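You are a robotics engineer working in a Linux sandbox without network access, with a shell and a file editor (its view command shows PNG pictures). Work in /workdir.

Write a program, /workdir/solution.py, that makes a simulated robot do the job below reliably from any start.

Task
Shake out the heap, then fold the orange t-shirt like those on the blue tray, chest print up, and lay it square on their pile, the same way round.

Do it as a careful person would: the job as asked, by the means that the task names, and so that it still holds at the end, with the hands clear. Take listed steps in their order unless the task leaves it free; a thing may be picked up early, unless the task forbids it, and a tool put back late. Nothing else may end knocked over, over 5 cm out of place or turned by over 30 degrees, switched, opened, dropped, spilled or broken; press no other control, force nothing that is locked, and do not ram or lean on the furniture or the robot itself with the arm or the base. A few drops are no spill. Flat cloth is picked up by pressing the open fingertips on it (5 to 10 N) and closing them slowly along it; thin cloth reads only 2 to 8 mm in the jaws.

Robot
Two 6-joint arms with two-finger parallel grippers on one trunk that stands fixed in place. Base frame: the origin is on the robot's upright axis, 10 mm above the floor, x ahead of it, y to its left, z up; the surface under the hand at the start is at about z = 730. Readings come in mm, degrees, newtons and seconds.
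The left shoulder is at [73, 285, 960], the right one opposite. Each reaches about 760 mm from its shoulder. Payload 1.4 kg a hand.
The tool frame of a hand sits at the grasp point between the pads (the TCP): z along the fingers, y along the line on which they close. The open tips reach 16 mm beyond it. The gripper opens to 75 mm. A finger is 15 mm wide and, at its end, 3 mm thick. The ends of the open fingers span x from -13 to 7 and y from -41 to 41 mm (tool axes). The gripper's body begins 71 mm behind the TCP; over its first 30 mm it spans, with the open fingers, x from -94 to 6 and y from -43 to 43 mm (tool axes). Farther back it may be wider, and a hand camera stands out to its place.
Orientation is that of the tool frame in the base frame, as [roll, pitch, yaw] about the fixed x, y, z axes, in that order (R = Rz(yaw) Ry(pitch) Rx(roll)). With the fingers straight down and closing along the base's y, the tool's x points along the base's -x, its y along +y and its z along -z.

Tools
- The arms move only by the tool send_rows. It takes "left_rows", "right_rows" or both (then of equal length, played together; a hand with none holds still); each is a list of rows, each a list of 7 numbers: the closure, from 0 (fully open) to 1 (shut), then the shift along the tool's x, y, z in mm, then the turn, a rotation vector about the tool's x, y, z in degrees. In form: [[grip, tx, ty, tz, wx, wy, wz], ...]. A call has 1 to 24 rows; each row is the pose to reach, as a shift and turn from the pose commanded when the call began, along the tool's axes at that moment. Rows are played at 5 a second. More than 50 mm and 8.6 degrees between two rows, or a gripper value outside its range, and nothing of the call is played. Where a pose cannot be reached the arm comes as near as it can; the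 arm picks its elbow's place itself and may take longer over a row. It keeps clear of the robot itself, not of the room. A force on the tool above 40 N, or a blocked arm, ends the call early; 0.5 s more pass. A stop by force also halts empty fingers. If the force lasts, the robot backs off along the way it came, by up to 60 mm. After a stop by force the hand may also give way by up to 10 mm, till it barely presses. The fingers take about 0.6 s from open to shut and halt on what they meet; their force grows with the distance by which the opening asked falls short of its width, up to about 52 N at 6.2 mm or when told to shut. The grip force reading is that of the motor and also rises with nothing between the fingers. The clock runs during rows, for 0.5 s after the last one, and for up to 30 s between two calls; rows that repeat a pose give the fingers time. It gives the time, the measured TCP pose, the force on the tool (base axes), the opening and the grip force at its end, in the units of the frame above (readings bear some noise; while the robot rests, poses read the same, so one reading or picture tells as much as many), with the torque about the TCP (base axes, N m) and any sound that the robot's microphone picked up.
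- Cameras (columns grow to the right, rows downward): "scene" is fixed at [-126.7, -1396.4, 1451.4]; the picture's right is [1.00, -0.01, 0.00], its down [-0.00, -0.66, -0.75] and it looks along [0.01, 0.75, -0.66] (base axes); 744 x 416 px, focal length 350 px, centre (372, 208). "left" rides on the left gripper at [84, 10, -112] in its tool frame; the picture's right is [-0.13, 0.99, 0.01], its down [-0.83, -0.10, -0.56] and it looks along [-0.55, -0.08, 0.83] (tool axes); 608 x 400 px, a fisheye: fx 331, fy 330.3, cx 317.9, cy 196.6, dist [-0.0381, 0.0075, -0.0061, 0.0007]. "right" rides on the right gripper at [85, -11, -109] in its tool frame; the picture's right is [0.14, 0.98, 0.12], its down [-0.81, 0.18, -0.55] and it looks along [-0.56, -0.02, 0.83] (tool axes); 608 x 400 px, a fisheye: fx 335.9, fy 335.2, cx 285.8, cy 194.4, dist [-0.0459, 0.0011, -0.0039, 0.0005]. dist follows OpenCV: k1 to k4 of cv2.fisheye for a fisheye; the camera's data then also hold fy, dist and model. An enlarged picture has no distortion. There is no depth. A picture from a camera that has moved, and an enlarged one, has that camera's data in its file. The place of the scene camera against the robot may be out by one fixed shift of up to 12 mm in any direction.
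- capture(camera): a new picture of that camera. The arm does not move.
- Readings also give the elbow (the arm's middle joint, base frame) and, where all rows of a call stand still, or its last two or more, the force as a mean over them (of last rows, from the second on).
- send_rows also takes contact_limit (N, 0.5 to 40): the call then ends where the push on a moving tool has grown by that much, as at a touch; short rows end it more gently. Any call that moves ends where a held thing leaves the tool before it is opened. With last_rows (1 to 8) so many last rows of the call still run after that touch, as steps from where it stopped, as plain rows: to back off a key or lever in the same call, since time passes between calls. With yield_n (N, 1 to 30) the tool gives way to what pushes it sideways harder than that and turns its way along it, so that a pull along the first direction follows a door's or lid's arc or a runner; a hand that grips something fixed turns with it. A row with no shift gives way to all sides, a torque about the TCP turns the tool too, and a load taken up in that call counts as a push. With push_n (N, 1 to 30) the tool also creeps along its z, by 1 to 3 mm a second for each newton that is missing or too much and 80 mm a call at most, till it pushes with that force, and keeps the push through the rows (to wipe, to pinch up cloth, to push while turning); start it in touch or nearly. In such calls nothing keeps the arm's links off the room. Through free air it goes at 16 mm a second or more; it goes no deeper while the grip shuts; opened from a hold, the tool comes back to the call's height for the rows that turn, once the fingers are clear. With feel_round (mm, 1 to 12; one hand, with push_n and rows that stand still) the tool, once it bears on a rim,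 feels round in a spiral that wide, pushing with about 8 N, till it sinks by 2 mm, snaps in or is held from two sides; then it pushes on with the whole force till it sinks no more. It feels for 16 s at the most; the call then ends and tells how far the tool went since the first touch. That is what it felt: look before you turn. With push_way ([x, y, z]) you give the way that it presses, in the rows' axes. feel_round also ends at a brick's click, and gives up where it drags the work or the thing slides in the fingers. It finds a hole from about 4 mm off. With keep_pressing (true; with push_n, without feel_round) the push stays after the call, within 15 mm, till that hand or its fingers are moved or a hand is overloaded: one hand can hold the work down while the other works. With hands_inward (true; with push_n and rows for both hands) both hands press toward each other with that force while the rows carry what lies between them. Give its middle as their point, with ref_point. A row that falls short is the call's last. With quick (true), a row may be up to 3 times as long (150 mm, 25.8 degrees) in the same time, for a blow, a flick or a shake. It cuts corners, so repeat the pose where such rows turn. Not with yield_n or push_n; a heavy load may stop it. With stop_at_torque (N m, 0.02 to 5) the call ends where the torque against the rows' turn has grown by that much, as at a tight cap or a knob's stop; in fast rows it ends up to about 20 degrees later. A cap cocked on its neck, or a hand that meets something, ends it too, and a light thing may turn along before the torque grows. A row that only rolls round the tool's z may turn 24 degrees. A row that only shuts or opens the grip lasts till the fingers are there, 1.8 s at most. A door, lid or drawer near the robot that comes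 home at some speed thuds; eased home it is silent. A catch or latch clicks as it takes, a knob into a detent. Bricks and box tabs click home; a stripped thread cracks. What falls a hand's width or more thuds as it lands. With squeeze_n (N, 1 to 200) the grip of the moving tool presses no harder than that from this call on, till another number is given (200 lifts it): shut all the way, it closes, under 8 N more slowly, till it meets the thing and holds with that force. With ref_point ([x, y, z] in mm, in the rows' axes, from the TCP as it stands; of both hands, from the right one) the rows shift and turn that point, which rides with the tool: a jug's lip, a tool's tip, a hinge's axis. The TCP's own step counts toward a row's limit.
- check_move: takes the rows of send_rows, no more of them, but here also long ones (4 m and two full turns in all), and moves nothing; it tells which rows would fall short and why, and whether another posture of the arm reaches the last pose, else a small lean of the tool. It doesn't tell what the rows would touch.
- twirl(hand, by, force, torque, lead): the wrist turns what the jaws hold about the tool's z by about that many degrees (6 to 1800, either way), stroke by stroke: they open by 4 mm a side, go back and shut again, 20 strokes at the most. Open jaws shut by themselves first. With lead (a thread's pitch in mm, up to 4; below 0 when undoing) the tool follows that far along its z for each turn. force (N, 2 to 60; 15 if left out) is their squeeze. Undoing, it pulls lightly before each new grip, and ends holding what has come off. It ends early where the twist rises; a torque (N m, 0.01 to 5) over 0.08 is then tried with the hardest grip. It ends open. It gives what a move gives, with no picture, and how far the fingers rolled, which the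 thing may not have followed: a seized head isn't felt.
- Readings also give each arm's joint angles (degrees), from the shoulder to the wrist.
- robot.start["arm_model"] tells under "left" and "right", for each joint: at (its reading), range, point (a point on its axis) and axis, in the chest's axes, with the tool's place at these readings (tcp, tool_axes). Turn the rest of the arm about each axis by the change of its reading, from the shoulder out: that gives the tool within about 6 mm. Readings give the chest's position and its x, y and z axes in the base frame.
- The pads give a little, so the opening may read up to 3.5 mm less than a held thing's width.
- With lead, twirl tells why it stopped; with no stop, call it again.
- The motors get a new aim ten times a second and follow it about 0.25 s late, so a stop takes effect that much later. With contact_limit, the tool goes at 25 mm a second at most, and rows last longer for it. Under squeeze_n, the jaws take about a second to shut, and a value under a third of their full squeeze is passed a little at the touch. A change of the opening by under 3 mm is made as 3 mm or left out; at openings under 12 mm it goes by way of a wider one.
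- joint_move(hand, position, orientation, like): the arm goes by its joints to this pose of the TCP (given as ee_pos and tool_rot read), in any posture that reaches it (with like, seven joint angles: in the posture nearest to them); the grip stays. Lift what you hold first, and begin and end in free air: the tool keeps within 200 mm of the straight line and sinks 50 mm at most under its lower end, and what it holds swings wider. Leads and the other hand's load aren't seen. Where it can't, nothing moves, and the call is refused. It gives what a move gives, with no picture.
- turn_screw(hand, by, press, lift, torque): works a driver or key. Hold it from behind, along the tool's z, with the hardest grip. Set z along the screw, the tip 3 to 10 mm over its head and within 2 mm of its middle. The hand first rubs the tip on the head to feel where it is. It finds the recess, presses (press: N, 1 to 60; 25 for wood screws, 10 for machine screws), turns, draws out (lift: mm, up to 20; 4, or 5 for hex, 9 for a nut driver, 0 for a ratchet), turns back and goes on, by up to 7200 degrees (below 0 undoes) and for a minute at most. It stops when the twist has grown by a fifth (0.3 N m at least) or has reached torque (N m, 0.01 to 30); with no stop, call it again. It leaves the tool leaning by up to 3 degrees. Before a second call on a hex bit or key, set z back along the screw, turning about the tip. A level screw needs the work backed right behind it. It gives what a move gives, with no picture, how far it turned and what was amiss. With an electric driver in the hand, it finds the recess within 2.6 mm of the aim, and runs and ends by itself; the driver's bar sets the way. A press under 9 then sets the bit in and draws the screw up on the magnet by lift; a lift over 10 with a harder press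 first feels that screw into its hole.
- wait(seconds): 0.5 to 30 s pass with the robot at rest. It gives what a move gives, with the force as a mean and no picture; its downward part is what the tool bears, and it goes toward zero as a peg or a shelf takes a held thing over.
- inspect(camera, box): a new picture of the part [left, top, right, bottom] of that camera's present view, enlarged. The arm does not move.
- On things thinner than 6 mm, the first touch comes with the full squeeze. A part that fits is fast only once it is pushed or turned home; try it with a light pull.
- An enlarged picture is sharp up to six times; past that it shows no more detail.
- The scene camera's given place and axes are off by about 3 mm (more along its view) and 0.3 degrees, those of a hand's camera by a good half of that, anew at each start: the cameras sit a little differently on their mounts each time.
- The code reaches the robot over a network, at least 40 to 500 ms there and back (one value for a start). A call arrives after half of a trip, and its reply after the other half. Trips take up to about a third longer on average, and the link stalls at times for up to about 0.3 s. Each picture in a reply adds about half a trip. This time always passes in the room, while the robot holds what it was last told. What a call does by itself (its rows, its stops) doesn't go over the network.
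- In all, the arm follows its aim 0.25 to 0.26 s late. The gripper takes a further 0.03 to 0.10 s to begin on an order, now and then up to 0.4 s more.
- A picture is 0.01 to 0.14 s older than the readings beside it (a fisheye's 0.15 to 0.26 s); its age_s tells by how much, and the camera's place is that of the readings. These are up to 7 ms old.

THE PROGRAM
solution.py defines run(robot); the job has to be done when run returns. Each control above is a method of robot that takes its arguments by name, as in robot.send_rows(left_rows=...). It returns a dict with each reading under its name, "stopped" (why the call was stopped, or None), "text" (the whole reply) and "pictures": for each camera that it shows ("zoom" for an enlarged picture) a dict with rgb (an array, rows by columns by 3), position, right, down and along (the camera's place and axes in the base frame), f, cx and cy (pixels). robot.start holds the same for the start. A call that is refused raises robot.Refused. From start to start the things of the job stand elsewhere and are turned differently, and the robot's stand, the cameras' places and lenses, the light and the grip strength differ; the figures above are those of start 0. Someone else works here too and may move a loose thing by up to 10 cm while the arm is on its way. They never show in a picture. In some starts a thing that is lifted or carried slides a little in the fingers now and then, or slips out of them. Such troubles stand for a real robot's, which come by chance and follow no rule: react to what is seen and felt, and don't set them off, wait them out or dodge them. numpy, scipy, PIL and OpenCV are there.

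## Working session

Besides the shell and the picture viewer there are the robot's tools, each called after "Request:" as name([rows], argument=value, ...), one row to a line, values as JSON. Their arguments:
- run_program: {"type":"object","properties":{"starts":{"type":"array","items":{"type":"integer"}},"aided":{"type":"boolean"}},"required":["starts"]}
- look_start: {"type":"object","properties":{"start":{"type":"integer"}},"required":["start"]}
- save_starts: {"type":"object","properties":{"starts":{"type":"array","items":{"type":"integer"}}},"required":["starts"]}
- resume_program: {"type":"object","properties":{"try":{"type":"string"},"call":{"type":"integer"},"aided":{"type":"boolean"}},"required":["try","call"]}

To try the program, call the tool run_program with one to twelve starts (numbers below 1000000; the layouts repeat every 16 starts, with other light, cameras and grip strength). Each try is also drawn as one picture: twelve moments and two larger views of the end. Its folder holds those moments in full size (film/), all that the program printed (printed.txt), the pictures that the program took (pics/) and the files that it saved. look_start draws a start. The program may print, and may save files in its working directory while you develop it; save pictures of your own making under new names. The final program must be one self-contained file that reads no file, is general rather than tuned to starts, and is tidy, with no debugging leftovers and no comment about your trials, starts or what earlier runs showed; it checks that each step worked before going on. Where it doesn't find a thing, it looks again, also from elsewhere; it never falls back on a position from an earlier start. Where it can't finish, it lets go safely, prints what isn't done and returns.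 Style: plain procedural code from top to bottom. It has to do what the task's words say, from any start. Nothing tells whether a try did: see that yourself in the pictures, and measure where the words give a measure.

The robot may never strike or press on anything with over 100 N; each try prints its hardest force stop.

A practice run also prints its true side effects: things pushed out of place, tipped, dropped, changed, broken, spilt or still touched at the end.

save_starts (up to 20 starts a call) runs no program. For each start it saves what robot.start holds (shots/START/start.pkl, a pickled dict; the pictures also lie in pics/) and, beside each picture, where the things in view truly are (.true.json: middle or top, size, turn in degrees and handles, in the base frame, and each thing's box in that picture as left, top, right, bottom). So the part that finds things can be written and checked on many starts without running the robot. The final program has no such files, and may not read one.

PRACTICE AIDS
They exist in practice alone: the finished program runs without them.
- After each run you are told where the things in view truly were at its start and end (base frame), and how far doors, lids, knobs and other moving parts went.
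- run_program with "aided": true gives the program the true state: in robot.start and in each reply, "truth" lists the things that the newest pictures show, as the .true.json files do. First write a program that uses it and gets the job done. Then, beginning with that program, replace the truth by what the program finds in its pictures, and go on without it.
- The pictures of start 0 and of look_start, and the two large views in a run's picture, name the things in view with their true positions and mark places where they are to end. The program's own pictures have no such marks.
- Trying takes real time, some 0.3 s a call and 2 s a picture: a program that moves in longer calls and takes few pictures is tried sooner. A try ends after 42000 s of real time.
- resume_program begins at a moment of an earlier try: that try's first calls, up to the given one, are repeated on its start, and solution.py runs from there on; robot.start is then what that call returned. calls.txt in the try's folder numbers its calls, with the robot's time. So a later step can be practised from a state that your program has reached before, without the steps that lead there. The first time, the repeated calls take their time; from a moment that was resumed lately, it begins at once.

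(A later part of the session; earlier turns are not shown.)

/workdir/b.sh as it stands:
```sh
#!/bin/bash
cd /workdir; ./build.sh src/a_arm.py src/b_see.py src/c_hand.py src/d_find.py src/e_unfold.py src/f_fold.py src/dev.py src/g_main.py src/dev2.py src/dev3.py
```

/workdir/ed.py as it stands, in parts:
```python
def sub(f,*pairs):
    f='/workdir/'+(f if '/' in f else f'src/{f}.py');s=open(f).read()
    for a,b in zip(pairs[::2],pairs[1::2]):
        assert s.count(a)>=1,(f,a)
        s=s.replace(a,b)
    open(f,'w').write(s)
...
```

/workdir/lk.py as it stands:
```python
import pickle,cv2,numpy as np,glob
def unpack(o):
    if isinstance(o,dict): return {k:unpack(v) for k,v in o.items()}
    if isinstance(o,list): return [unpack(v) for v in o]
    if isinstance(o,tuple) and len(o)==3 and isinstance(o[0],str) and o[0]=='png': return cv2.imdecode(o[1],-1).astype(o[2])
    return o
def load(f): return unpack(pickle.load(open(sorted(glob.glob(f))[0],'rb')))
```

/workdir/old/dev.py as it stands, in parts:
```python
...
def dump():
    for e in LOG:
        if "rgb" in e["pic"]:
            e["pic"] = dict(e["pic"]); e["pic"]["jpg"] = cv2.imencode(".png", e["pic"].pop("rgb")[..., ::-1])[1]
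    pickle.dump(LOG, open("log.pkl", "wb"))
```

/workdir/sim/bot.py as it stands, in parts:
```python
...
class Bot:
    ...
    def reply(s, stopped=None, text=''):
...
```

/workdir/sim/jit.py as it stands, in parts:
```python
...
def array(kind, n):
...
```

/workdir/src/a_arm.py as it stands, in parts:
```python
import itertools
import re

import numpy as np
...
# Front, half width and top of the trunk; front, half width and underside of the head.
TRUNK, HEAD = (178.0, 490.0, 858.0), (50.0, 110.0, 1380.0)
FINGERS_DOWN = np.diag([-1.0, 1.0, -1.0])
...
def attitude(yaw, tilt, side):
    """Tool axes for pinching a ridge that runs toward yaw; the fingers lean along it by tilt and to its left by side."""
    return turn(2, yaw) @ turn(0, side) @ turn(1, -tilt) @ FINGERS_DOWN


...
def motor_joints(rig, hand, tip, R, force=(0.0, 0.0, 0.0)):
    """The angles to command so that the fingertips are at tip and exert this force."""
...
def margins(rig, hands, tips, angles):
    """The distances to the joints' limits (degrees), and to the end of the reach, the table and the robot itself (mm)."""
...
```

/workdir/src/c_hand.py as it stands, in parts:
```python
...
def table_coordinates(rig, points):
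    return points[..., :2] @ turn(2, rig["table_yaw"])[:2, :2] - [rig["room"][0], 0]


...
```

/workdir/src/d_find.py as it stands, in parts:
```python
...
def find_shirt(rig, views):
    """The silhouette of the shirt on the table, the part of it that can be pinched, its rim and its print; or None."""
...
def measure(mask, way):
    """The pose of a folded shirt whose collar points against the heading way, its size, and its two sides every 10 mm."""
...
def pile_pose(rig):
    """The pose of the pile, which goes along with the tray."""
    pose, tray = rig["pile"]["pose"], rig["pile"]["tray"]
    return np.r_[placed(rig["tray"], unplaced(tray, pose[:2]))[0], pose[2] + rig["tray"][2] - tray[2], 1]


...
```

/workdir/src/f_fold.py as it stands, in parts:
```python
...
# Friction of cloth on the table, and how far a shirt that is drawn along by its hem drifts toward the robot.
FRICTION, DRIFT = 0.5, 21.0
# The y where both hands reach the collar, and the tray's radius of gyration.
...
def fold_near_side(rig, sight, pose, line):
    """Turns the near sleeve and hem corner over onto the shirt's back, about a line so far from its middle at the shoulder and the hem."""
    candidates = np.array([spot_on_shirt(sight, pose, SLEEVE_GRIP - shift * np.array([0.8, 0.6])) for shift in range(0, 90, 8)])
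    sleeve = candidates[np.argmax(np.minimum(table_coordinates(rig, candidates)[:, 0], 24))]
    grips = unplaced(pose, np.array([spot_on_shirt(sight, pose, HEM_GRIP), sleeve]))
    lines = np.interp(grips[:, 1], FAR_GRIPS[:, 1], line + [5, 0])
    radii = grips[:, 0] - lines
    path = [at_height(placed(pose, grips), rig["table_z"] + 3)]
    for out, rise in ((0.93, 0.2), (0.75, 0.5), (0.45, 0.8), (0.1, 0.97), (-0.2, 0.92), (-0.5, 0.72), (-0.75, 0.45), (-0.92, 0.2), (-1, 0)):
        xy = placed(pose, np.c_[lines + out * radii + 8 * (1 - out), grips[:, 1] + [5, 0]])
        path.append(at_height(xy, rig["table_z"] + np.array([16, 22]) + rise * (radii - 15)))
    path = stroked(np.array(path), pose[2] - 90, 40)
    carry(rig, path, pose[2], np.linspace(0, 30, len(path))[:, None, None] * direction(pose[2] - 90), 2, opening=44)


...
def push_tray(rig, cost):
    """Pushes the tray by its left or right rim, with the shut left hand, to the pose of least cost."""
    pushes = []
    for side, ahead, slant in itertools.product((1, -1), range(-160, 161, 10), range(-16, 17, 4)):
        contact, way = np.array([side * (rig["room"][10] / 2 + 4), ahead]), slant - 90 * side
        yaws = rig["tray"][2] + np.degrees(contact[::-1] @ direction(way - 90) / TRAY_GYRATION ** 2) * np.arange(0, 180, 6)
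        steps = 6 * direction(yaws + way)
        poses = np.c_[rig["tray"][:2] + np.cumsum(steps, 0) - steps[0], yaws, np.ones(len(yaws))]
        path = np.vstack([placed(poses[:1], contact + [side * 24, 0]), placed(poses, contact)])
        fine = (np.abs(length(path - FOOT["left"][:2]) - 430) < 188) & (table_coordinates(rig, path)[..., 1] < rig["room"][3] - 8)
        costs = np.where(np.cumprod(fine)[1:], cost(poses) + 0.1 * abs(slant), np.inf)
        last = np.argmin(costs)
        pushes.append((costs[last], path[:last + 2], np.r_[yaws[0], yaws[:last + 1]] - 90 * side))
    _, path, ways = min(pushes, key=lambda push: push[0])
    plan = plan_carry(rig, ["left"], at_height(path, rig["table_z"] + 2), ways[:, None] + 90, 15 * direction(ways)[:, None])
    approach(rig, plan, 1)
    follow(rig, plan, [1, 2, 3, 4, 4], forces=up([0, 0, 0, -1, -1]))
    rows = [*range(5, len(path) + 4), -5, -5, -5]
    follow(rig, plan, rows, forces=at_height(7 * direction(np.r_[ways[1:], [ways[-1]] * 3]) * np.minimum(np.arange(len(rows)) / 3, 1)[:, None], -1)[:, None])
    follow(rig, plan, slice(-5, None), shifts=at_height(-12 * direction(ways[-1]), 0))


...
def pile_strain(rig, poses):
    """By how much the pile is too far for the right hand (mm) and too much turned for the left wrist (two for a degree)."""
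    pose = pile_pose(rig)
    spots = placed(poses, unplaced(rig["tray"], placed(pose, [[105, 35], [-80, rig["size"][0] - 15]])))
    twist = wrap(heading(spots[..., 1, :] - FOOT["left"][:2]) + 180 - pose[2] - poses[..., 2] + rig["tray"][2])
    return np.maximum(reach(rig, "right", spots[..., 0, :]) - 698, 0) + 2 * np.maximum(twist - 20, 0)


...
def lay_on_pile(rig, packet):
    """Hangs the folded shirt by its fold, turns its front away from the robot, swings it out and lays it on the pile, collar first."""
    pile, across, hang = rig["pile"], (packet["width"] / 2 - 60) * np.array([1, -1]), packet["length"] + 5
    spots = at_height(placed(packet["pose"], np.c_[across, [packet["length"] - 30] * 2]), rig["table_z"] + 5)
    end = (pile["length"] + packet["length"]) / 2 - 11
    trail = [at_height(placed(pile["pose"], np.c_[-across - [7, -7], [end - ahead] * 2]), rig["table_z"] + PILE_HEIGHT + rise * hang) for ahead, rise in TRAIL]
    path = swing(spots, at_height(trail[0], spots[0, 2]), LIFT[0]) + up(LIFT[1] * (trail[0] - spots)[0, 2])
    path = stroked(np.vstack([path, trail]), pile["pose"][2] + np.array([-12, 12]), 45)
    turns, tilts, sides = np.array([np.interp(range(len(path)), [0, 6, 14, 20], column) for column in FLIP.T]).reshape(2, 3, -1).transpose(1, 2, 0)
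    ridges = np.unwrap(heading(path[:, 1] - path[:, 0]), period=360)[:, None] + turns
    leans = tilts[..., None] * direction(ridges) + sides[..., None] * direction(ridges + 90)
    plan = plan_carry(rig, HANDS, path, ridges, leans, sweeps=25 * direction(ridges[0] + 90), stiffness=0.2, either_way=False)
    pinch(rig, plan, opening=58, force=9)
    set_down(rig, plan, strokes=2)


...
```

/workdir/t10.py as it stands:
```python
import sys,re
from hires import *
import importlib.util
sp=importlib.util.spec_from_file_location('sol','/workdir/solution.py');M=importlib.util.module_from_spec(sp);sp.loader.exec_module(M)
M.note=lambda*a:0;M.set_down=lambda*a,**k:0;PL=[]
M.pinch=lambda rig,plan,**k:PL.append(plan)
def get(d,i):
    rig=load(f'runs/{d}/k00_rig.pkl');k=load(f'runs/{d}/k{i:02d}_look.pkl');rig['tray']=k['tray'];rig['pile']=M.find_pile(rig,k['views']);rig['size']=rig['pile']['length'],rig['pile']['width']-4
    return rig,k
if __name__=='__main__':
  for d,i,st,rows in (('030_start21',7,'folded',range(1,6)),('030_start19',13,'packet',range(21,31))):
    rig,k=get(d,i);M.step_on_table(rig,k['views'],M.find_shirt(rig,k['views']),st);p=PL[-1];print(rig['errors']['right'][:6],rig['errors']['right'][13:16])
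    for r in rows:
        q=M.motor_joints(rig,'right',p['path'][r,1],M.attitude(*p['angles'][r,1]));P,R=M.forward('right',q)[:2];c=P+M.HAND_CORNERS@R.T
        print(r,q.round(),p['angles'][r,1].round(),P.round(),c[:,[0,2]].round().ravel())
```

```bash
cd /workdir; nproc; free -g | head -2; ls ctl; cat build.sh; cat hires.py; cat ed.py
```

```text
2
               total        used        free      shared  buff/cache   available
Mem:               3           0           2           0           0           3
#!/bin/bash
# build.sh parts... -> solution.py
cd /workdir; cat "$@" > solution.py; python3 -m py_compile solution.py
from lk import *
import solution as S
def hires(k,rig,box=(200,800,-640,200),mm=1.0,h=5):
    X,Y=np.meshgrid(np.arange(box[1],box[0],-mm),np.arange(box[3],box[2],-mm),indexing='ij')
    P=np.dstack([X,Y,X*0+rig['table_z']+h]);rgb=np.zeros(X.shape+(3,),np.uint8);best=np.zeros(X.shape)
    for v,w in [(v,1) for v in k['views']]+[(v,1.3) for v in k['zooms']]:
        c=S.true_camera(v,rig['errors'][v['hand']]);px=S.project(c,P);f=S.sample(v['free'],px,0)>0
        worth=f*w*(1.3 if v['hand']=='right' else 1)*(c['position'][2]-P[...,2])/S.length(P-c['position']);m=worth>best
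        rgb[m]=S.sample(c['rgb'],px)[m];best=np.maximum(best,worth)
    return rgb[...,::-1].copy()
def sub(f,*pairs):
    f='/workdir/'+(f if '/' in f else f'src/{f}.py');s=open(f).read()
    for a,b in zip(pairs[::2],pairs[1::2]):
        assert s.count(a)>=1,(f,a)
        s=s.replace(a,b)
    open(f,'w').write(s)
def cut(f,a,b,new):
    f='/workdir/'+(f if '/' in f else f'src/{f}.py');s=open(f).read()
    i=s.index(a);j=s.index(b,i+1) if b else len(s)
    open(f,'w').write(s[:i]+new+s[j:])
```

```bash
cd /workdir && export OMP_NUM_THREADS=1 && python3 st.py 030 16,17,18,19,20,21,22,23,25,28,29,31 | cut -c1-110
```

```text
== start 16
1 heap @32 one_hand |8m
2 bunch @49 one_hand |14m
3 bunch @66 both |22m
4 spread @85 FIT 4.5 h304.7 -1 0 F one_hand |28m
5 bunch @102 both |37m
6 spread @120 FIT 4.7 h60.1 1 0 F both |45m
7 spread @138 FIT 7.1 h85.5 1 643 T both |51m
8 folded @156 FAR [133.4 153 ] 6.0303339 FIT 7.4 h97.7 1 0 F both |57m
9 spread @174 FIT 7.2 h92.5 1 739 T both |62m
10 folded @192 FAR [133.2 144.3] 6.961452 fold_near_side |66m
11 strip @208 NEAT 672 258 1.028 125..137 pull_nearer |69m
12 strip @224 NEAT 669 255 1.022 120..132 fold_in_half |75m
13 packet @241 NEAT 334 271 1.038 133..140 push_tray |76m
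14 packet @259 NEAT 335 273 1.033 133..140 lay_on_pile(-1) |85m
15 laid @276 smooth |91m
16 smoothed @292 SQUARE [49.5 -18.5 14.7 5.9] [-38.6 0 ] 1.7 896 887 [43.4 8.8] [45.1 8 ] F END done push_tray
== start 17
1 heap @32 one_hand |9m
2 bunch @49 one_hand |15m
3 bunch @66 both |22m
4 spread @84 FIT 4.4 h147.9 1 1 F one_hand |28m
5 bunch @101 both |36m
6 spread @119 FIT 4.6 h50.2 1 0 F both |43m
7 spread @137 FIT 4.1 h103.4 1 333 F both |50m
8 spread @156 FIT 5.1 h107.4 1 0 F both |56m
9 spread @175 FIT 4.6 h107.5 1 173 F both |63m
10 spread @194 FIT 5.7 h106.7 1 0 F one_hand |68m
11 bunch @211 both |74m
12 spread @229 FIT 4.2 h115.6 1 0 F one_hand |79m
13 bunch @246 both |86m
14 spread @264 FIT 6.1 h316.2 -1 0 F one_hand |93m
15 bunch @281 one_hand |100m
16 bunch @298 one_hand END askew |106m
== start 18
1 heap @32 one_hand |7m
2 bunch @49 both |17m
3 spread @68 FIT 4.3 h183.5 1 0 F one_hand |22m
4 bunch @85 both |31m
5 spread @103 FIT 4.9 h288.5 -1 0 F one_hand |38m
6 bunch @120 both |48m
7 spread @138 FIT 3.2 h294.7 -1 0 F one_hand |54m
8 bunch @155 both |63m
9 spread @174 FIT 5.5 h38.1 1 0 F both |70m
10 spread @192 FIT 6.5 h94.3 1 730 T both |75m
11 folded @210 FAR [142 94.3] 3.958237049 FIT 6.9 h90.5 1 0 F both |82m
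12 spread @228 FIT 7.0 h84.8 1 809 T both |89m
13 folded @246 FAR [129.5 122.8] 2.399292 fold_near_side |93m
14 strip @262 NEAT 669 253 1.019 120..130 pull_nearer |99m
15 strip @278 NEAT 662 253 1.021 119..130 fold_in_half |104m
16 packet @295 NEAT 330 268 1.03 131..137 push_tray |104m
17 packet @312 NEAT 329 267 1.035 130..137 lay_on_pile(-1) END askew push_tray |113m
== start 19
1 heap @32 one_hand |6m
2 bunch @49 one_hand |14m
3 bunch @66 both |24m
4 spread @84 FIT 5.5 h320.6 -1 922 T one_hand |30m
5 bunch @101 both |39m
6 spread @119 FIT 4.9 h44.4 1 0 F both |47m
7 spread @137 FIT 6.5 h96.4 1 430 T both |53m
8 folded @155 FAR [128.6 133.2] 3.847390 fold_near_side |56m
9 strip @171 NEAT 667 251 1.022 119..129 pull_nearer |60m
10 strip @187 NEAT 662 252 1.011 116..135 fold_in_half |66m
11 packet @204 NEAT 337 248 1.04 121..133 push_tray |67m
12 packet @222 NEAT 335 258 1.028 127..132 push_tray |68m
13 packet @239 NEAT 336 256 1.026 127..133 lay_on_pile(-1) |76m
14 laid @257 one_hand TROUBLE a move ended early (stopped in row 3 (right hand): the force on the tool passed 
15 laid @276 smooth |86m
16 smoothed @292 SQUARE [1.3 10.5 -4.1 2.8] [4.1 2.2] 0.1 801 785 [46.2 7.6] [44.9 7.8] T END done push_tray p
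== start 20
1 heap @32 one_hand |7m
2 bunch @49 one_hand |14m
3 bunch @66 both |22m
4 spread @84 FIT 6.2 h117 1 0 F both |29m
5 spread @102 FIT 4.4 h86.6 1 121 F both |38m
6 spread @120 FIT 6.5 h81.5 1 0 F both |46m
7 spread @138 FIT 7.1 h91.8 1 644 T both |53m
8 folded @156 FAR [138 127.4] 2.78312277 fold_near_side |57m
9 strip @172 NEAT 669 250 1.011 112..128 pull_nearer |61m
10 strip @188 NEAT 662 250 1.018 117..128 fold_in_half |70m
11 packet @205 NEAT 332 262 1.041 130..135 push_tray |71m
12 packet @222 NEAT 332 262 1.038 130..135 lay_on_pile(-2) |80m
13 laid @239 smooth |87m
14 smoothed @255 SQUARE [6 15.4 15 4.4] [25.3 -6.3] -1.0 1072 992 [44.4 9.8] [44.7 8.4] F END done push_tray p
== start 21
1 heap @32 one_hand |8m
2 bunch @49 one_hand |14m
3 bunch @66 both |23m
4 spread @85 FIT 5.8 h30.3 1 928 T both |30m
5 spread @103 FIT 6.5 h85.1 1 0 F both |37m
6 spread @121 FIT 7.5 h87 1 661 T both |43m
7 folded @139 FAR [137.7 127.3] 2.950409 fold_near_side TROUBLE a move ended early (it fell short) |44m
8 folded @159 FAR [136.9 125.7] 2.900594 fold_near_side TROUBLE a move ended early (it fell short) |44m
9 heap @179 one_hand |51m
10 bunch @196 both |57m
11 spread @214 FIT 4.9 h39.2 1 1 F both |64m
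12 spread @232 FIT 6.0 h91.8 1 778 T both |70m
13 folded @251 FAR [62.1 139.5] 3.7094717 FIT 5.0 h91.6 1 12 F one_hand |76m
14 bunch @268 both |84m
15 spread @286 FIT 5.1 h275.9 -1 0 F one_hand |91m
16 bunch @303 one_hand |98m
17 bunch @320 one_hand |103m
18 bunch @337 both END askew |110m
== start 22
1 heap @32 one_hand |7m
2 bunch @49 both |15m
3 spread @67 FIT 4.1 h305.1 -1 0 F one_hand |21m
4 bunch @84 both |31m
5 spread @102 FIT 3.7 h291.3 -1 875 F one_hand |39m
6 bunch @119 both |49m
7 spread @137 FIT 4.6 h113.3 1 0 F one_hand |56m
8 bunch @154 one_hand |66m
9 bunch @171 one_hand |74m
10 bunch @188 both |82m
11 spread @206 FIT 3.9 h254.8 -1 0 F one_hand |89m
12 bunch @223 one_hand |96m
13 bunch @240 one_hand |102m
14 bunch @257 both END askew |108m
== start 23
1 heap @32 one_hand |8m
2 bunch @49 one_hand |14m
3 bunch @66 both |22m
4 spread @84 FIT 3.8 h263.1 1 0 F one_hand |30m
5 bunch @101 one_hand |37m
6 bunch @118 one_hand |44m
7 bunch @135 both |55m
8 spread @153 FIT 4.2 h181.4 1 0 F one_hand |61m
9 bunch @170 both |68m
10 spread @188 FIT 5.9 h115.7 1 0 F both |75m
11 spread @206 FIT 7.0 h90.9 1 0 F both |82m
12 spread @225 FIT 7.4 h88.3 1 665 T both |88m
13 folded @243 FAR [132.4 130.9] 3.740982 fold_near_side |92m
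14 strip @259 NEAT 660 259 1.018 122..133 pull_nearer |96m
15 strip @275 NEAT 664 261 1.013 113..135 fold_in_half |102m
16 packet @292 NEAT 329 273 1.03 134..139 push_tray |102m
17 packet @309 NEAT 328 274 1.03 134..139 lay_on_pile END askew push_tray |111m
== start 25
1 heap @32 one_hand |7m
2 bunch @49 one_hand |14m
3 bunch @66 both |22m
4 spread @84 FIT 3.7 h91 -1 1502 F one_hand |29m
5 bunch @101 one_hand |36m
6 bunch @118 both |43m
7 spread @136 FIT 6.9 h253.8 -1 6 F one_hand |49m
8 bunch @153 both |57m
9 spread @172 FIT 5.7 h41.6 1 838 T both |64m
10 spread @190 FIT 7.0 h89.3 1 0 F both |71m
11 spread @209 FIT 7.2 h88.8 1 640 T both |76m
12 folded @228 FAR [141.9 123.7] 4.714282 fold_near_side |80m
13 strip @244 NEAT 670 248 1.026 117..128 pull_nearer |84m
14 strip @260 NEAT 660 248 1.022 113..128 fold_in_half |90m
15 packet @277 NEAT 330 267 1.034 129..139 push_tray |92m
16 packet @295 NEAT 334 267 1.032 129..138 push_tray |92m
17 packet @312 NEAT 333 266 1.035 131..139 lay_on_pile(-1) |102m
18 laid @329 smooth END askew push_tray push_tray |111m
== start 28
1 heap @32 one_hand |7m
2 bunch @49 both |17m
3 spread @67 FIT 3.8 h64 1 0 F both |24m
4 spread @85 FIT 4.5 h119.8 1 741 F both |32m
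5 spread @104 FIT 4.5 h296.4 -1 0 F one_hand |38m
6 bunch @121 both |47m
7 spread @139 FIT 3.5 h220.1 -1 0 F one_hand |53m
8 bunch @156 both |62m
9 spread @174 FIT 4.4 h43.2 1 0 F both |69m
10 spread @193 FIT 5.4 h67.4 1 852 T both |76m
11 spread @212 FIT 5.7 h87.8 1 0 F both |82m
12 spread @230 FIT 6.9 h91.4 1 756 T both |88m
13 folded @249 FAR [128.7 134.8] 3.314723 fold_near_side |92m
14 strip @265 NEAT 677 258 1.014 119..131 pull_nearer |95m
15 strip @281 NEAT 674 258 1.007 120..132 fold_in_half |101m
16 packet @298 NEAT 336 267 1.044 131..135 push_tray |102m
17 packet @315 NEAT 336 266 1.045 129..136 lay_on_pile(-2) END askew push_tray |110m
== start 29
1 heap @32 one_hand |7m
2 bunch @49 both |15m
3 spread @67 FIT 5.8 h72.7 1 0 F both |22m
4 spread @86 FIT 4.0 h280 -1 0 F one_hand |28m
5 bunch @103 both |36m
6 spread @121 FIT 4.1 h272.3 -1 0 F one_hand |43m
7 bunch @138 both |51m
8 spread @156 FIT 3.7 h105.2 1 0 F one_hand |57m
9 bunch @173 both |64m
10 spread @191 FIT 5.8 h36.6 1 0 F both |70m
11 spread @209 FIT 6.9 h93.2 1 776 T both |76m
12 folded @228 FAR [150.3 116.3] 6.204851 fold_near_side |79m
13 strip @244 NEAT 672 257 1.015 113..134 pull_nearer |83m
14 strip @260 NEAT 660 260 1.028 117..142 fold_in_half |90m
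15 packet @277 NEAT 349 280 1.004 120..151 push_tray |91m
16 packet @295 NEAT 347 281 1.009 122..149 push_tray |92m
17 packet @312 NEAT 343 280 1.01 122..148 lay_on_pile |101m
18 laid @329 smooth END askew push_tray push_tray push_tray |112m
== start 31
1 heap @32 one_hand |8m
2 bunch @49 one_hand |16m
3 bunch @66 both |25m
4 spread @85 FIT 3.4 h55.6 1 0 F both |33m
5 spread @103 FIT 6.7 h84.9 1 794 T both |40m
6 folded @122 FAR [49.5 243 ] 3.36095476 FIT 5.5 h110.6 1 0 F both |49m
7 spread @141 FIT 5.1 h107 1 216 F both |56m
8 spread @160 FIT 5.4 h105.5 1 0 F both |63m
9 spread @179 FIT 5.0 h108.1 1 238 F both |70m
10 spread @198 FIT 5.1 h109.3 1 0 F one_hand |76m
11 bunch @215 both |83m
12 spread @233 FIT 4.8 h41.6 1 0 F both |90m
13 spread @251 FIT 5.7 h97.5 1 678 T both |97m
14 folded @270 FAR [136.6 118.9] 6.861477 fold_near_side |101m
15 strip @286 NEAT 661 246 1.03 117..129 pull_nearer |104m
16 strip @302 NEAT 661 248 1.016 117..128 fold_in_half END askew |108m
```

```bash
cd /workdir && export OMP_NUM_THREADS=1 && cp -r src old/src_ctx10 && cat hem2.py && python3 hem2.py 027 029 030 2>&1 | tail -30; grep -h "short by" runs/02[4-9]_*/log.txt runs/030_*/log.txt | cut -c1-260 | head -20
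```

```text
import sys,re,glob,pickle,numpy as np
np.set_printoptions(precision=0,suppress=True,linewidth=200)
for r in sys.argv[1:]:
  for d in sorted(glob.glob(f'runs/{r}_start*')):
    try: log=open(d+'/log.txt').read()
    except: continue
    for s in log.split('STATE ')[1:]:
        m=re.search(r'PLAN fold_in_half[^\[]*'+r'\[([^\]]*)\] ?'*4,s)
        if not m:continue
        k=int(re.search(r'LOOK (\d+)',s)[1])
        try:a,b=[pickle.load(open(sorted(glob.glob(f'{d}/k*_look.pkl'))[[int(f.split('/k')[1][:2]) for f in sorted(glob.glob(f'{d}/k*_look.pkl'))].index(k)+i],'rb'))['truth']['orange t-shirt'] for i in(0,1)]
        except Exception as e:continue
        g,_,e,_=[np.array(x.split(),float).reshape(2,3)[:,:2] for x in m.groups()]
        n=re.search(r'NEAT \[([^\]]*)\] (\d+) (\d+)',s);p=np.array(n[1].split(),float);u=np.array([np.cos(np.radians(p[2])),np.sin(np.radians(p[2]))])
        f=lambda q:(np.array(q)[...,:2]-p[:2])@u
        rel=f(e).mean()+45;w=re.search(r'PILE [^\]]*\] \((?:np.float64\()?([\d.]+)',log)
        print(d[5:],'h%.0f'%p[2],'L',n[2],'want',w and w[1][:3],'neck0 %.0f'%f(a['neck']),'hem0',f(a['own_corners'][:2]),'grip %.0f'%f(g).mean(),'| release %.0f'%rel,'neck-rel %.0f'%(f(b['neck'])-rel),'hem-rel',f(b['own_corners'][:2])-rel,'fold-neck %.0f'%(np.sort(f(b['corners']))[2:].mean()-f(b['neck'])))
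        v=np.array([-u[1],u[0]]);h=lambda q:(np.array(q)[...,:2]-p[:2])@v
        o=lambda c:np.array(sorted(np.c_[h(c),f(c)-f(c).mean()].tolist(),key=lambda q:(q[1]>0,q[0])))[:,0]
        print('      across: neck %.0f>%.0f'%(h(a['neck']),h(b['neck'])),'hem',h(a['own_corners'][:2]),h(b['own_corners'][:2]),'grips',h(g),h(e),'corners',o(a['corners']),o(b['corners']),m[2],'|',m[4])
027_start12 h81 L 666 want 339 neck0 17 hem0 [679. 652.] grip 628 | release 263 neck-rel -20 hem-rel [-59. -47.] fold-neck 297
      across: neck 10>21 hem [ 45. -28.] [ 25. -44.] grips [  94. -103.] [  94. -103.] corners [-120.  118. -121.  116.] [-126.  109. -125.  131.] -9.3 31.  -7.1  2.7 30.7 -6.9 | -14.   15.3 -53.3   2.5  20.9 -16.2
027_start14 h82 L 664 want 339 neck0 12 hem0 [670. 642.] grip 626 | release 292 neck-rel -20 hem-rel [-61. -50.] fold-neck 293
      across: neck 13>32 hem [ 47. -34.] [ 57. -36.] grips [  91. -100.] [  91. -100.] corners [-120.  114. -124.  123.] [-121.  121. -129.  130.] -8.6 31.7 -7.1  2.  29.4 -6.9 | -11.7  18.6 -50.1   2.3  20.5 -16.4
027_start2 h82 L 656 want 341 neck0 10 hem0 [638. 640.] grip 618 | release 232 neck-rel -52 hem-rel [-54.  -0.] fold-neck 308
      across: neck 6>32 hem [ 71. -34.] [ 54. -82.] grips [  96. -111.] [  96. -111.] corners [-123.  124. -133.  115.] [ -98.  151. -105.  150.] -9.8 30.2 -7.1  2.1 36.2 -6.9 | -13.4  13.8 -55.2   2.5  25.  -16.6
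027_start3 h88 L 666 want 343 neck0 9 hem0 [671. 658.] grip 628 | release 220 neck-rel -37 hem-rel [-45. -34.] fold-neck 303
      across: neck 12>36 hem [ 30. -28.] [ 28. -25.] grips [  99. -108.] [  99. -107.] corners [-122.  127. -122.  129.] [-109.  153. -103.  156.] -3.3 36.2 -7.1  7.6 42.4 -6.9 |  -3.2  28.8 -53.4   5.5  30.3 -22.7
030_start16 h85 L 669 want 340 neck0 13 hem0 [679. 670.] grip 639 | release 222 neck-rel -58 hem-rel [-69. -55.] fold-neck 317
      across: neck 11>1 hem [ 27. -41.] [ 38. -27.] grips [  95. -108.] [117. -87.] corners [-115.  129. -126.  124.] [-124.  126.  -98.  156.] -7.4 35.2 -7.1 10.  40.5 -6.8 | -11.9  17.8 -58.5   8.5  26.5 -15.7
030_start18 h83 L 662 want 338 neck0 8 hem0 [673. 656.] grip 632 | release 232 neck-rel -58 hem-rel [-72. -65.] fold-neck 312
      across: neck 12>13 hem [ 32. -44.] [ 49. -29.] grips [  97. -102.] [118. -81.] corners [-106.  119. -130.  122.] [-106.  138. -108.  143.] -7.8 28.8 -7.1  5.6 33.6 -6.8 | -14.    5.4 -62.6   4.4  21.3 -13.4
030_start19 h86 L 662 want 345 neck0 14 hem0 [670. 653.] grip 632 | release 220 neck-rel -62 hem-rel [-62. -62.] fold-neck 313
      across: neck 6>16 hem [ 34. -37.] [ 54. -24.] grips [  99. -106.] [119. -86.] corners [-110.  125. -121.  124.] [ -91.  137. -105.  154.] -5.5 34.9 -7.1  8.9 42.7 -6.8 |  -8.6  20.1 -55.7   7.4  28.9 -18. 
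030_start20 h81 L 662 want 342 neck0 10 hem0 [671. 663.] grip 632 | release 257 neck-rel -74 hem-rel [-78. -69.] fold-neck 315
      across: neck 9>1 hem [ 52. -23.] [ 52. -24.] grips [  94. -102.] [114. -81.] corners [-115.  113. -122.  123.] [-121.  107.  -92.  161.] -10.7  30.4  -7.1   3.3  32.3  -6.9 | -18.1   9.9 -61.6   3.4  21.  -14.4
030_start23 h82 L 664 want 338 neck0 13 hem0 [672. 654.] grip 634 | release 306 neck-rel -38 hem-rel [-41. -40.] fold-neck 315
      across: neck 7>13 hem [ 51. -24.] [75. -6.] grips [  89. -106.] [110. -85.] corners [-125.  110. -130.  117.] [-123.  136. -130.  125.] -8.6 34.6 -7.1  5.9 28.9 -6.9 | -12.2  20.4 -52.1   4.5  19.1 -16.2
030_start25 h81 L 660 want 339 neck0 8 hem0 [670. 642.] grip 630 | release 254 neck-rel -60 hem-rel [-44. -37.] fold-neck 314
      across: neck 14>5 hem [ 38. -31.] [ 59. -19.] grips [  88. -103.] [109. -82.] corners [-125.   88. -124.  118.] [-127.  111. -106.  145.] -10.8  31.3  -7.1   3.9  32.4  -6.9 | -15.8  10.5 -59.2   3.3  21.2 -14.9
030_start28 h81 L 674 want 340 neck0 8 hem0 [659. 665.] grip 644 | release 272 neck-rel -37 hem-rel [-30. -27.] fold-neck 321
      across: neck 8>17 hem [ 41. -40.] [ 61. -40.] grips [  98. -107.] [119. -86.] corners [-100.  118. -129.  120.] [-100.  138.  -98.  158.] -8.9 29.1 -7.1  2.6 32.6 -6.9 | -14.9   8.2 -57.3   2.2  21.  -13.7
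030_start29 h81 L 660 want 343 neck0 13 hem0 [623. 657.] grip 630 | release 263 neck-rel -77 hem-rel [ -2. -49.] fold-neck 329
      across: neck 9>4 hem [ 58. -56.] [129. -48.] grips [  93. -115.] [114. -94.] corners [-123.  126. -137.  113.] [-128.  124. -117.  146.] -10.3  29.6  -7.1   0.7  37.3  -6.9 | -13.1  10.9 -55.7   1.2  25.6 -16.7
030_start31 h82 L 661 want 340 neck0 12 hem0 [670. 649.] grip 631 | release 243 neck-rel -57 hem-rel [-63. -48.] fold-neck 306
      across: neck 16>2 hem [ 53. -30.] [ 68. -17.] grips [  94. -100.] [114. -79.] corners [-113.   93. -112.  123.] [-122.  120. -107.  145.] -10.6  34.2  -7.1   7.7  33.6  -6.8 | -16.8  14.6 -56.5   6.5  21.4 -13.7
    TEXT right hand out of reach, approached as far as the arm can: row 22 (row 22: the arm would meet the robot's body; short by 4.0 mm and 1.0 degrees)
    TEXT right hand out of reach, approached as far as the arm can: row 3 (row 3: the arm would meet the robot's body; short by 15.0 mm and 14.0 degrees)
    TEXT right hand out of reach, approached as far as the arm can: row 1 (row 1: joint 6 at its end (1 is at the shoulder); short by 8.0 mm and 11.0 degrees)
    TEXT right hand out of reach, approached as far as the arm can: row 3 (row 3: the arm would meet the robot's body; short by 12.0 mm and 4.0 degrees)
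    TEXT right hand out of reach, approached as far as the arm can: row 18 (row 18: the arm can't take that pose from this posture; short by 32.0 mm and 0.0 degrees)
    TEXT right hand out of reach, approached as far as the arm can: row 3 (row 3: the arm would meet the robot's body; short by 14.0 mm and 5.0 degrees)
    TEXT right hand out of reach, approached as far as the arm can: row 18 (row 18: the arm can't take that pose from this posture; short by 61.0 mm and 0.0 degrees)
```

```bash
cd /workdir && export OMP_NUM_THREADS=1 && python3 trn.py 030 16,18,20,23,25,28,29 | cut -c1-200
```

```text
16:13 [496. 425.  -6.] true [495. 426.  -5.] pile 5,-1 0,-6  push_t
16:14 [460. 303.  -6.] true [457. 279.  -6.] pile -19,0 -25,-6  lay_on
16:15 [458. 275.  -6.] true [457. 279.  -6.] pile 8,-1 2,-6 | 124,153 -132,154 104,-182 -129,-162 neck 1,164 hem 120,135 -36,131 th 43 smooth
16:16 [458. 275.  -6.] true [457. 279.  -6.] pile 9,-1 2,-6 | 130,151 -126,144 117,-181 -121,-172 neck 7,161 hem 127,135 -36,128 th 35 None
16:17 [458. 274.  -6.] true [457. 279.  -6.] pile 10,-1 2,-6 | 131,151 -125,144 116,-182 -121,-171 neck 7,161 hem 127,134 -35,128 th 35 push_t
18:16 [452. 369. -11.] true [453. 373. -11.] pile 8,0 2,-5  push_t
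18:17 [447. 274.   1.] true [448. 279.   1.] pile 10,0 4,-4  lay_on
18:18 [448. 275.   2.] true [448. 279.   1.] pile 9,0 3,-5 | 107,158 -154,152 105,-170 -147,-162 neck -24,162 hem 78,154 -74,138 th 42 None
18:19 [448. 274.   2.] true [448. 279.   1.] pile 10,0 4,-5 | 107,158 -154,152 105,-170 -147,-162 neck -24,162 hem 78,154 -74,138 th 42 push_t
20:11 [519. 350.   8.] true [520. 352.   8.] pile 5,0 0,-5  push_t
20:12 [508. 244.  -9.] true [509. 248.  -9.] pile 8,0 2,-5  lay_on
20:13 [508. 245.  -9.] true [509. 248.  -9.] pile 7,0 1,-5 | 124,154 -146,157 101,-174 -128,-167 neck -9,170 hem 81,135 -73,150 th 39 smooth
20:14 [509. 244. -10.] true [509. 248.  -9.] pile 8,-1 2,-6 | 123,148 -142,157 101,-172 -148,-156 neck -5,166 hem 86,131 -72,149 th 35 None
20:15 [508. 244. -10.] true [509. 248.  -9.] pile 8,0 2,-5 | 123,148 -142,157 101,-172 -148,-156 neck -5,166 hem 86,131 -72,149 th 35 push_t
23:16 [563. 294.  -9.] true [562. 297.  -9.] pile 7,-1 0,-7  push_t
23:17 [545. 202. -18.] true [544. 207. -18.] pile 8,-3 2,-8  lay_on
23:18 [544. 201. -18.] true [544. 207. -18.] pile 10,-2 3,-7 | 140,138 -146,145 112,-176 -131,-160 neck -13,160 hem 143,121 -80,129 th 46 None
23:19 [543. 200. -18.] true [544. 207. -18.] pile 11,-1 4,-7 | 141,137 -146,146 111,-177 -132,-159 neck -13,160 hem 144,120 -80,129 th 46 push_t
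25:15 [524. 394.   0.] true [522. 398.   0.] pile 8,-1 2,-7  push_t
25:16 [469. 268. -18.] true [471. 272. -18.] pile 9,0 3,-6  push_t
25:17 [464. 229. -11.] true [466. 234. -10.] pile 11,0 4,-6  lay_on
25:18 [462. 229. -11.] true [466. 234. -10.] pile 11,0 5,-4 | 145,124 -139,144 101,-183 -139,-164 neck -7,157 hem 124,125 -31,107 th 34 smooth
25:19 [464. 229. -11.] true [466. 234. -10.] pile 11,0 4,-6 | 159,116 -141,141 107,-181 -144,-166 neck -8,152 hem 127,123 -33,107 th 28 None
25:20 [464. 229. -11.] true [466. 234. -10.] pile 11,0 4,-6 | 159,116 -141,141 107,-181 -144,-166 neck -8,152 hem 127,123 -33,107 th 28 push_t
28:16 [529. 361. -14.] true [531. 360. -15.] pile 4,2 -1,-3  push_t
28:17 [508. 255.  -7.] true [509. 256.  -7.] pile 7,0 1,-5  lay_on
28:18 [508. 255.  -7.] true [509. 256.  -7.] pile 7,0 1,-5 | 119,156 -113,164 100,-184 -125,-155 neck -1,172 hem 85,123 -49,124 th 47 None
28:19 [507. 255.  -7.] true [509. 256.  -7.] pile 7,1 1,-4 | 119,156 -113,164 100,-184 -125,-155 neck -1,172 hem 85,123 -49,124 th 47 push_t
29:15 [501. 389.   8.] true [500. 390.   8.] pile 5,0 0,-5  push_t
29:16 [451. 276. -15.] true [452. 280. -15.] pile 10,-1 4,-7  push_t
29:17 [448. 240.  -8.] true [448. 245.  -8.] pile 11,-1 5,-7  lay_on
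29:18 [444. 242.  -8.] true [448. 245.  -8.] pile 9,2 3,-3 | 128,153 -136,148 115,-190 -127,-175 neck -3,157 hem 120,108 -62,96 th 47 smooth
29:19 [446. 242.  -8.] true [448. 245.  -8.] pile 9,0 3,-5 | 132,148 -130,146 115,-192 -133,-181 neck 1,155 hem 124,105 -62,94 th 29 None
29:20 [444. 242.  -8.] true [448. 245.  -8.] pile 9,2 3,-3 | 130,150 -132,145 117,-190 -132,-183 neck 0,155 hem 123,106 -63,94 th 29 push_t
```

```bash
cd /workdir && grep "PLAN fold_near_side" runs/02[5-9]_*/log.txt runs/030_*/log.txt | sed 's/runs\///; s/\/log.txt:PLAN fold_near_side//' | tr -s ' ' | cut -c1-125; grep -B3 "robot's body" runs/02[4-9]_*/log.txt | grep -v TEXT | tr -s ' '| cut -c1-200
```

```text
026_start0 20 10.0 15 40 [ 382.7 150.6 731.4 312.9 -344. 731.4] [-84.9 0. 0. 95.1 0. -0. ] [ 576.2 173. 748.4 738.5 -305.8 75
026_start10 20 10.0 0 9 [ 415.6 81.4 747. 275.5 -400. 747. ] [-93.5 0.7 0. 86.5 -0.1 -0. ] [ 608.6 74.8 764. 688.6 -425. 770.
026_start11 20 11.0 15 40 [ 408.8 94.9 734.9 293.7 -383.2 734.9] [-90.2 0.1 0. 89.8 0. -0. ] [ 629.2 99.1 751.9 716.1 -384.8 
026_start8 20 11.0 15 40 [ 376.8 122.2 733.5 302. -375.6 733.5] [-85.2 0. 0. 94.8 -0. -0. ] [ 572.4 143.8 750.5 725.1 -339.8 
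027_start12 20 12.0 4 61 [ 373.6 98.1 746. 262.1 -397.3 746. ] [-90.9 0. 0. 89.1 -0. -0. ] [ 563.1 100.1 763. 676.1 -403.9 76
027_start14 20 12.0 19 53 [ 422. 102.1 749. 258.7 -370.5 749. ] [-95.7 0. 0. 84.3 0. -0. ] [ 593.2 90.1 766. 675.7 -412. 772.
027_start2 20 11.0 4 58 [ 357.6 91. 738.8 288.3 -394.6 738.8] [-85.4 0. 0. 94.3 -2. -0. ] [ 549.3 111.4 755.8 699.4 -361.6 76
027_start3 20 11.0 15 53 [ 391.4 135.6 730.2 322.1 -377.2 730.2] [-87. 0. 0. 93. -0. -0.] [ 603.8 151.9 747.2 714.6 -356.4 75
027_start6 20 11.0 15 53 [ 399.9 144.7 738.5 304.4 -352.9 738.5] [-88. 0. 0. 92. 0. -0.] [ 591.4 156.6 755.5 728.1 -337.8 761
030_start16 20 11.0 15 53 [ 355.3 156.6 729.5 305.3 -355.5 729.5] [-83.5 -0. 0. 96.5 0. -0. ] [ 574.7 186.6 746.5 712.5 -309.
030_start18 20 11.0 4 58 [ 356.4 103.4 737.8 287.7 -393.1 737.8] [-84.7 0. 0. 95. -2. -0. ] [ 555.3 126.8 754.8 717.1 -353.5 
030_start19 20 10.0 15 53 [ 396.6 134.5 729.9 325.3 -377.4 729.9] [-86.1 0. 0. 93.9 -0. -0. ] [ 599.2 153.5 746.9 724.1 -349.
030_start20 20 11.0 15 53 [ 394.1 103.6 733.9 282.8 -392.4 733.9] [-88.8 0. 0. 91.1 -0.1 -0. ] [ 572.5 112.3 750.9 713.2 -383
030_start21 20 4.0 4 74 [ 383.3 62. 731.5 211.7 -412.8 731.5] [ -97. 0. 0. -114.4 43.1 -0.4] [ 570.9 43.9 748.5 630.1 -464.4 
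030_start21 20 4.0 4 74 [ 384.5 62.4 731.5 212.2 -413. 731.5] [ -96.9 0. 0. -114. 43.3 -0.4] [ 568.4 45. 748.5 631.2 -464. 75
030_start23 20 6.0 4 75 [ 409. 70.5 731.5 229.7 -400.7 731.5] [-97.6 0.3 0. 73.5 -28.9 0.1] [ 600. 50.1 748.5 643.5 -455.8 75
030_start25 20 11.0 15 53 [ 399.4 145.3 733.9 284.4 -343.7 733.9] [-90. 0. 0. 90. 0. -0.] [ 591.8 150.3 750.9 728.4 -343.7 75
030_start28 20 11.0 4 61 [ 366.7 87.5 744.6 258.6 -397. 744.6] [-89.3 0. 0. 90.6 -0.1 -0. ] [ 584.4 95.2 761.6 686.2 -391.9 7
030_start29 20 11.0 15 53 [ 405.7 119.5 729.9 269.4 -365.1 729.9] [-92.1 0. 0. 87.9 0. -0. ] [ 564. 118.7 746.9 712. -381.2 7
030_start31 20 12.0 15 53 [ 385. 95.3 745.5 276.1 -388.9 745.5] [-89.7 0.1 0. 90.3 -0.5 -0. ] [ 567.4 101.3 762.5 702.5 -386.
runs/026_start10/log.txt-[918.8 +5.0 w2/8142] send_rows n10 Q l: [382.9 -29.7 919. ] F[ 0.9 -0.4 0.4] g58.1/0.0 r: [505.5 -86.6 937.3] F[2.4 1.2 1.4] g58.0/0.0
runs/026_start10/log.txt-[922.4 +3.6 w46/8188] send_rows n13 Q l: [388.3 -48.2 758.9] F[0. 3.2 8.6] g6.6/37.8 r: [519. -91.7 779.3] F[-0.4 2. 10.6] g7.0/39.7
runs/026_start10/log.txt-[927.6 +5.2 w106/8294] send_rows n24 Q l: [366.2 419.9 806.5] F[-4.2 -1.8 3.2] g5.8/32.4 r: [327.4 285.1 827.5] F[ 0.6 -3.6 0.2] g6.6/37.8
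```

```bash
cd /workdir && export OMP_NUM_THREADS=1 && python3 - <<'E'
from ed import *
sub('a_arm','import itertools\nimport re\n','import itertools\n',
'''        shortfalls = [float(mm) for mm in re.findall(r"short by ([\\d.]+) mm", reply["text"])]
        if reply["stopped"] or max(shortfalls, default=0) > 15:''','''        if reply["stopped"] or "short by" in reply["text"]:''',
'(178.0, 490.0, 858.0)','(182.0, 490.0, 858.0)')
sub('f_fold','FRICTION, DRIFT = 0.5, 21.0','FRICTION, DRIFT = 0.5, 9.0','-across - [7, -7]','-across - [16, 2]',
'np.argmax(np.minimum(table_coordinates(rig, candidates)[:, 0], 24))','np.argmax(np.minimum(table_coordinates(rig, candidates)[:, 0], 24) + np.minimum(candidates[:, 0], TRUNK[0] + 50))',
'pushes.append((costs[last], path[:last + 2], np.r_[yaws[0], yaws[:last + 1]] - 90 * side))','pushes.append((costs[last], path[:last + 2], np.r_[yaws[0], yaws[:last + 1]] - 90 * side, poses[2 * last // 3]))',
'_, path, ways = min(pushes','_, path, ways, on_its_way = min(pushes',
'    rows = [*range(5, len(path) + 4), -5, -5, -5]\n','    rig["tray"], rows = on_its_way, [*range(5, len(path) + 4), -5, -5, -5]\n')
E
./b.sh; python3 t10.py; grep -h -A1 "^STATE" runs/030_*/log.txt | grep send_rows | grep -o " g[0-9.]*/" | sort | uniq -c | sort -k2 | head -20
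```

```text
[ 0.2 -0.   0.2  0.4 -0.9 -1.8] [ 3.   3.2 -0.3]
1 [-10.  -1. 143.  39. -22. -86.] [ 78. -22.   1.] [ 242. -436.  854.] [ 228.  980.  231. 1010.  212.  885.  329.  885.  190.  922.  306.  922.]
2 [ -7.  12. 149.  23. -24. -81.] [ 76. -24.   1.] [ 234. -430.  798.] [220. 926. 224. 956. 207. 825. 323. 825. 183. 865. 298. 865.]
3 [ -5.  25. 149.  12. -27. -75.] [ 74. -28.   0.] [ 234. -429.  762.] [219. 893. 223. 923. 211. 780. 326. 781. 184. 826. 299. 828.]
4 [ -5.  31. 149.   6. -27. -76.] [ 74. -28.   0.] [ 234. -429.  742.] [218. 873. 222. 902. 211. 761. 326. 762. 184. 807. 298. 808.]
5 [ -8.  12. 149.  19. -22. -82.] [ 77. -22.  -2.] [ 245. -431.  794.] [224. 920. 226. 950. 216. 822. 332. 827. 190. 859. 306. 864.]
    363  g0.0/
      1  g0.2/
      1  g0.3/
      2  g0.4/
      7  g0.5/
      1  g0.6/
      8  g0.7/
      5  g0.8/
      3  g0.9/
      2  g1.0/
      1  g3.6/Traceback (most recent call last):
  File "/workdir/t10.py", line 12, in <module>
    rig,k=get(d,i);M.step_on_table(rig,k['views'],M.find_shirt(rig,k['views']),st);p=PL[-1];print(rig['errors']['right'][:6],rig['errors']['right'][13:16])
                   ~~~~~~~~~~~~~~~^^^^^^^^^^^^^^^^^^^^^^^^^^^^^^^^^^^^^^^^^^^^^^^^
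  File "/workdir/solution.py", line 1367, in step_on_table
    if state == "packet" and is_neat(measure(sight["shirt"], rig["way"]), (wanted - 5, width)):
                                                             ~~~^^^^^^^
KeyError: 'way'
```

```bash
cd /workdir && export OMP_NUM_THREADS=1 && cat > t11.py <<'E'
"""plans of the way to the pile for turned piles"""
from t10 import *
import glob,os,pickle
if not os.path.exists('v/packets.pkl'):
    C=[]
    for d in sorted(glob.glob('runs/030_*')+glob.glob('runs/027_*')):
        log=open(d+'/log.txt').read()
        for s in log.split('STATE ')[1:]:
            if 'PLAN lay_on_pile' in s:
                i=int(re.search(r'LOOK (\d+)',s)[1]);rig,k=get(d[5:],i);rig['misses']=0
                C.append((d[5:],rig,M.measure(M.find_shirt(rig,k['views'])['shirt'],82.)))
    pickle.dump(C,open('v/packets.pkl','wb'))
for d,rig,packet in pickle.load(open('v/packets.pkl','rb')):
    o=[];t0=rig['tray'].copy();p0=dict(rig['pile'])
    for yaw in (None,-30,-20,10,22):
        rig['pile']=p0;rig['tray']=t0.copy()
        if yaw is not None:rig['tray'][2]=yaw
        strain=M.pile_strain(rig,rig['tray'])
        rig['pile']={**p0,'pose':M.pile_pose(rig),'tray':rig['tray']}
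        try:M.lay_on_pile(rig,packet)
        except M.Trouble:o.append('%3d: s%2d  NO      '%(rig['tray'][2],strain));continue
        p=PL[-1];q=np.array([[M.motor_joints(rig,h,p['path'][r,i],M.attitude(*p['angles'][r,i])) for i,h in enumerate(M.HANDS)] for r in range(len(p['path']))])
        j=np.abs(np.diff(q,axis=0));o.append('%3d: s%2d j%3d r%3d'%(rig['tray'][2],strain,j.max(),M.margins(rig,p['hands'],p['path'],p['angles']).min()))
    print(d,t0[:2].round(),' | '.join(o))
E
time python3 t11.py
```

```text
027_start12 [512. 252.]  -7: s 8 j 32 r  0 | -30: s52 j226 r  1 | -20: s28 j 32 r  0 |  10: s55 j 32 r -3 |  22: s84 j 38 r-25
027_start14 [507. 252.]  -9: s 1 j 32 r  1 | -30: s52 j228 r  1 | -20: s29 j 31 r  1 |  10: s53 j 32 r -2 |  22: s83 j 38 r-24
027_start2 [448. 277.]   0: s 4 j 28 r  0 | -30: s65 j230 r -6 | -20: s42 j228 r  0 |  10: s31 j 27 r  1 |  22: s63 j 28 r -1
027_start3 [450. 255.] -12: s17 j 34 r  2 | -30: s60 j230 r -4 | -20: s37 j228 r  1 |  10: s28 j 27 r  2 |  22: s58 j 26 r  2
030_start16 [460. 303.]  -5: s 3 j 28 r -2 | -30: s67 j225 r -1 | -20: s43 j229 r -1 |  10: s50 j 28 r  0 |  22: s86 j 32 r-19
030_start18 [447. 274.]   1: s 0 j 27 r -2 | -30: s64  NO       | -20: s41 j227 r -7 |  10: s24 j 27 r  0 |  22: s55 j 27 r  1
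030_start19 [439. 150.] -26: s16 j 34 r  1 | -30: s24 j 38 r  2 | -20: s 0 j 29 r  1 |  10: s 0 j 29 r  1 |  22: s 0 j 30 r  1
030_start20 [508. 244.]  -9: s 0 j 31 r -2 | -30: s50 j226 r -2 | -20: s26 j 31 r -2 |  10: s50 j 31 r  0 |  22: s79 j 34 r-17
030_start23 [545. 202.] -17: s 6 j 31 r  0 | -30: s36 j 30 r  1 | -20: s11 j 31 r  1 |  10: s53 j 31 r -1 |  22: s81 j 34 r-15
030_start25 [464. 229.] -11: s 0 j 29 r -2 | -30: s48 j225 r -2 | -20: s23 j228 r -1 |  10: s10 j 29 r  0 |  22: s40 j 29 r  1
030_start28 [508. 255.]  -6: s 6 j 32 r -2 | -30: s53 j226 r  0 | -20: s29 j 31 r  0 |  10: s51 j 32 r -1 |  22: s81 j 35 r-20
030_start29 [448. 240.]  -7: s 0 j 29 r  2 | -30: s57 j223 r  2 | -20: s33 j228 r  2 |  10: s 6 j 29 r  2 |  22: s36 j 30 r  3
real	0m19.242s
user	0m19.152s
sys	0m0.590s
```

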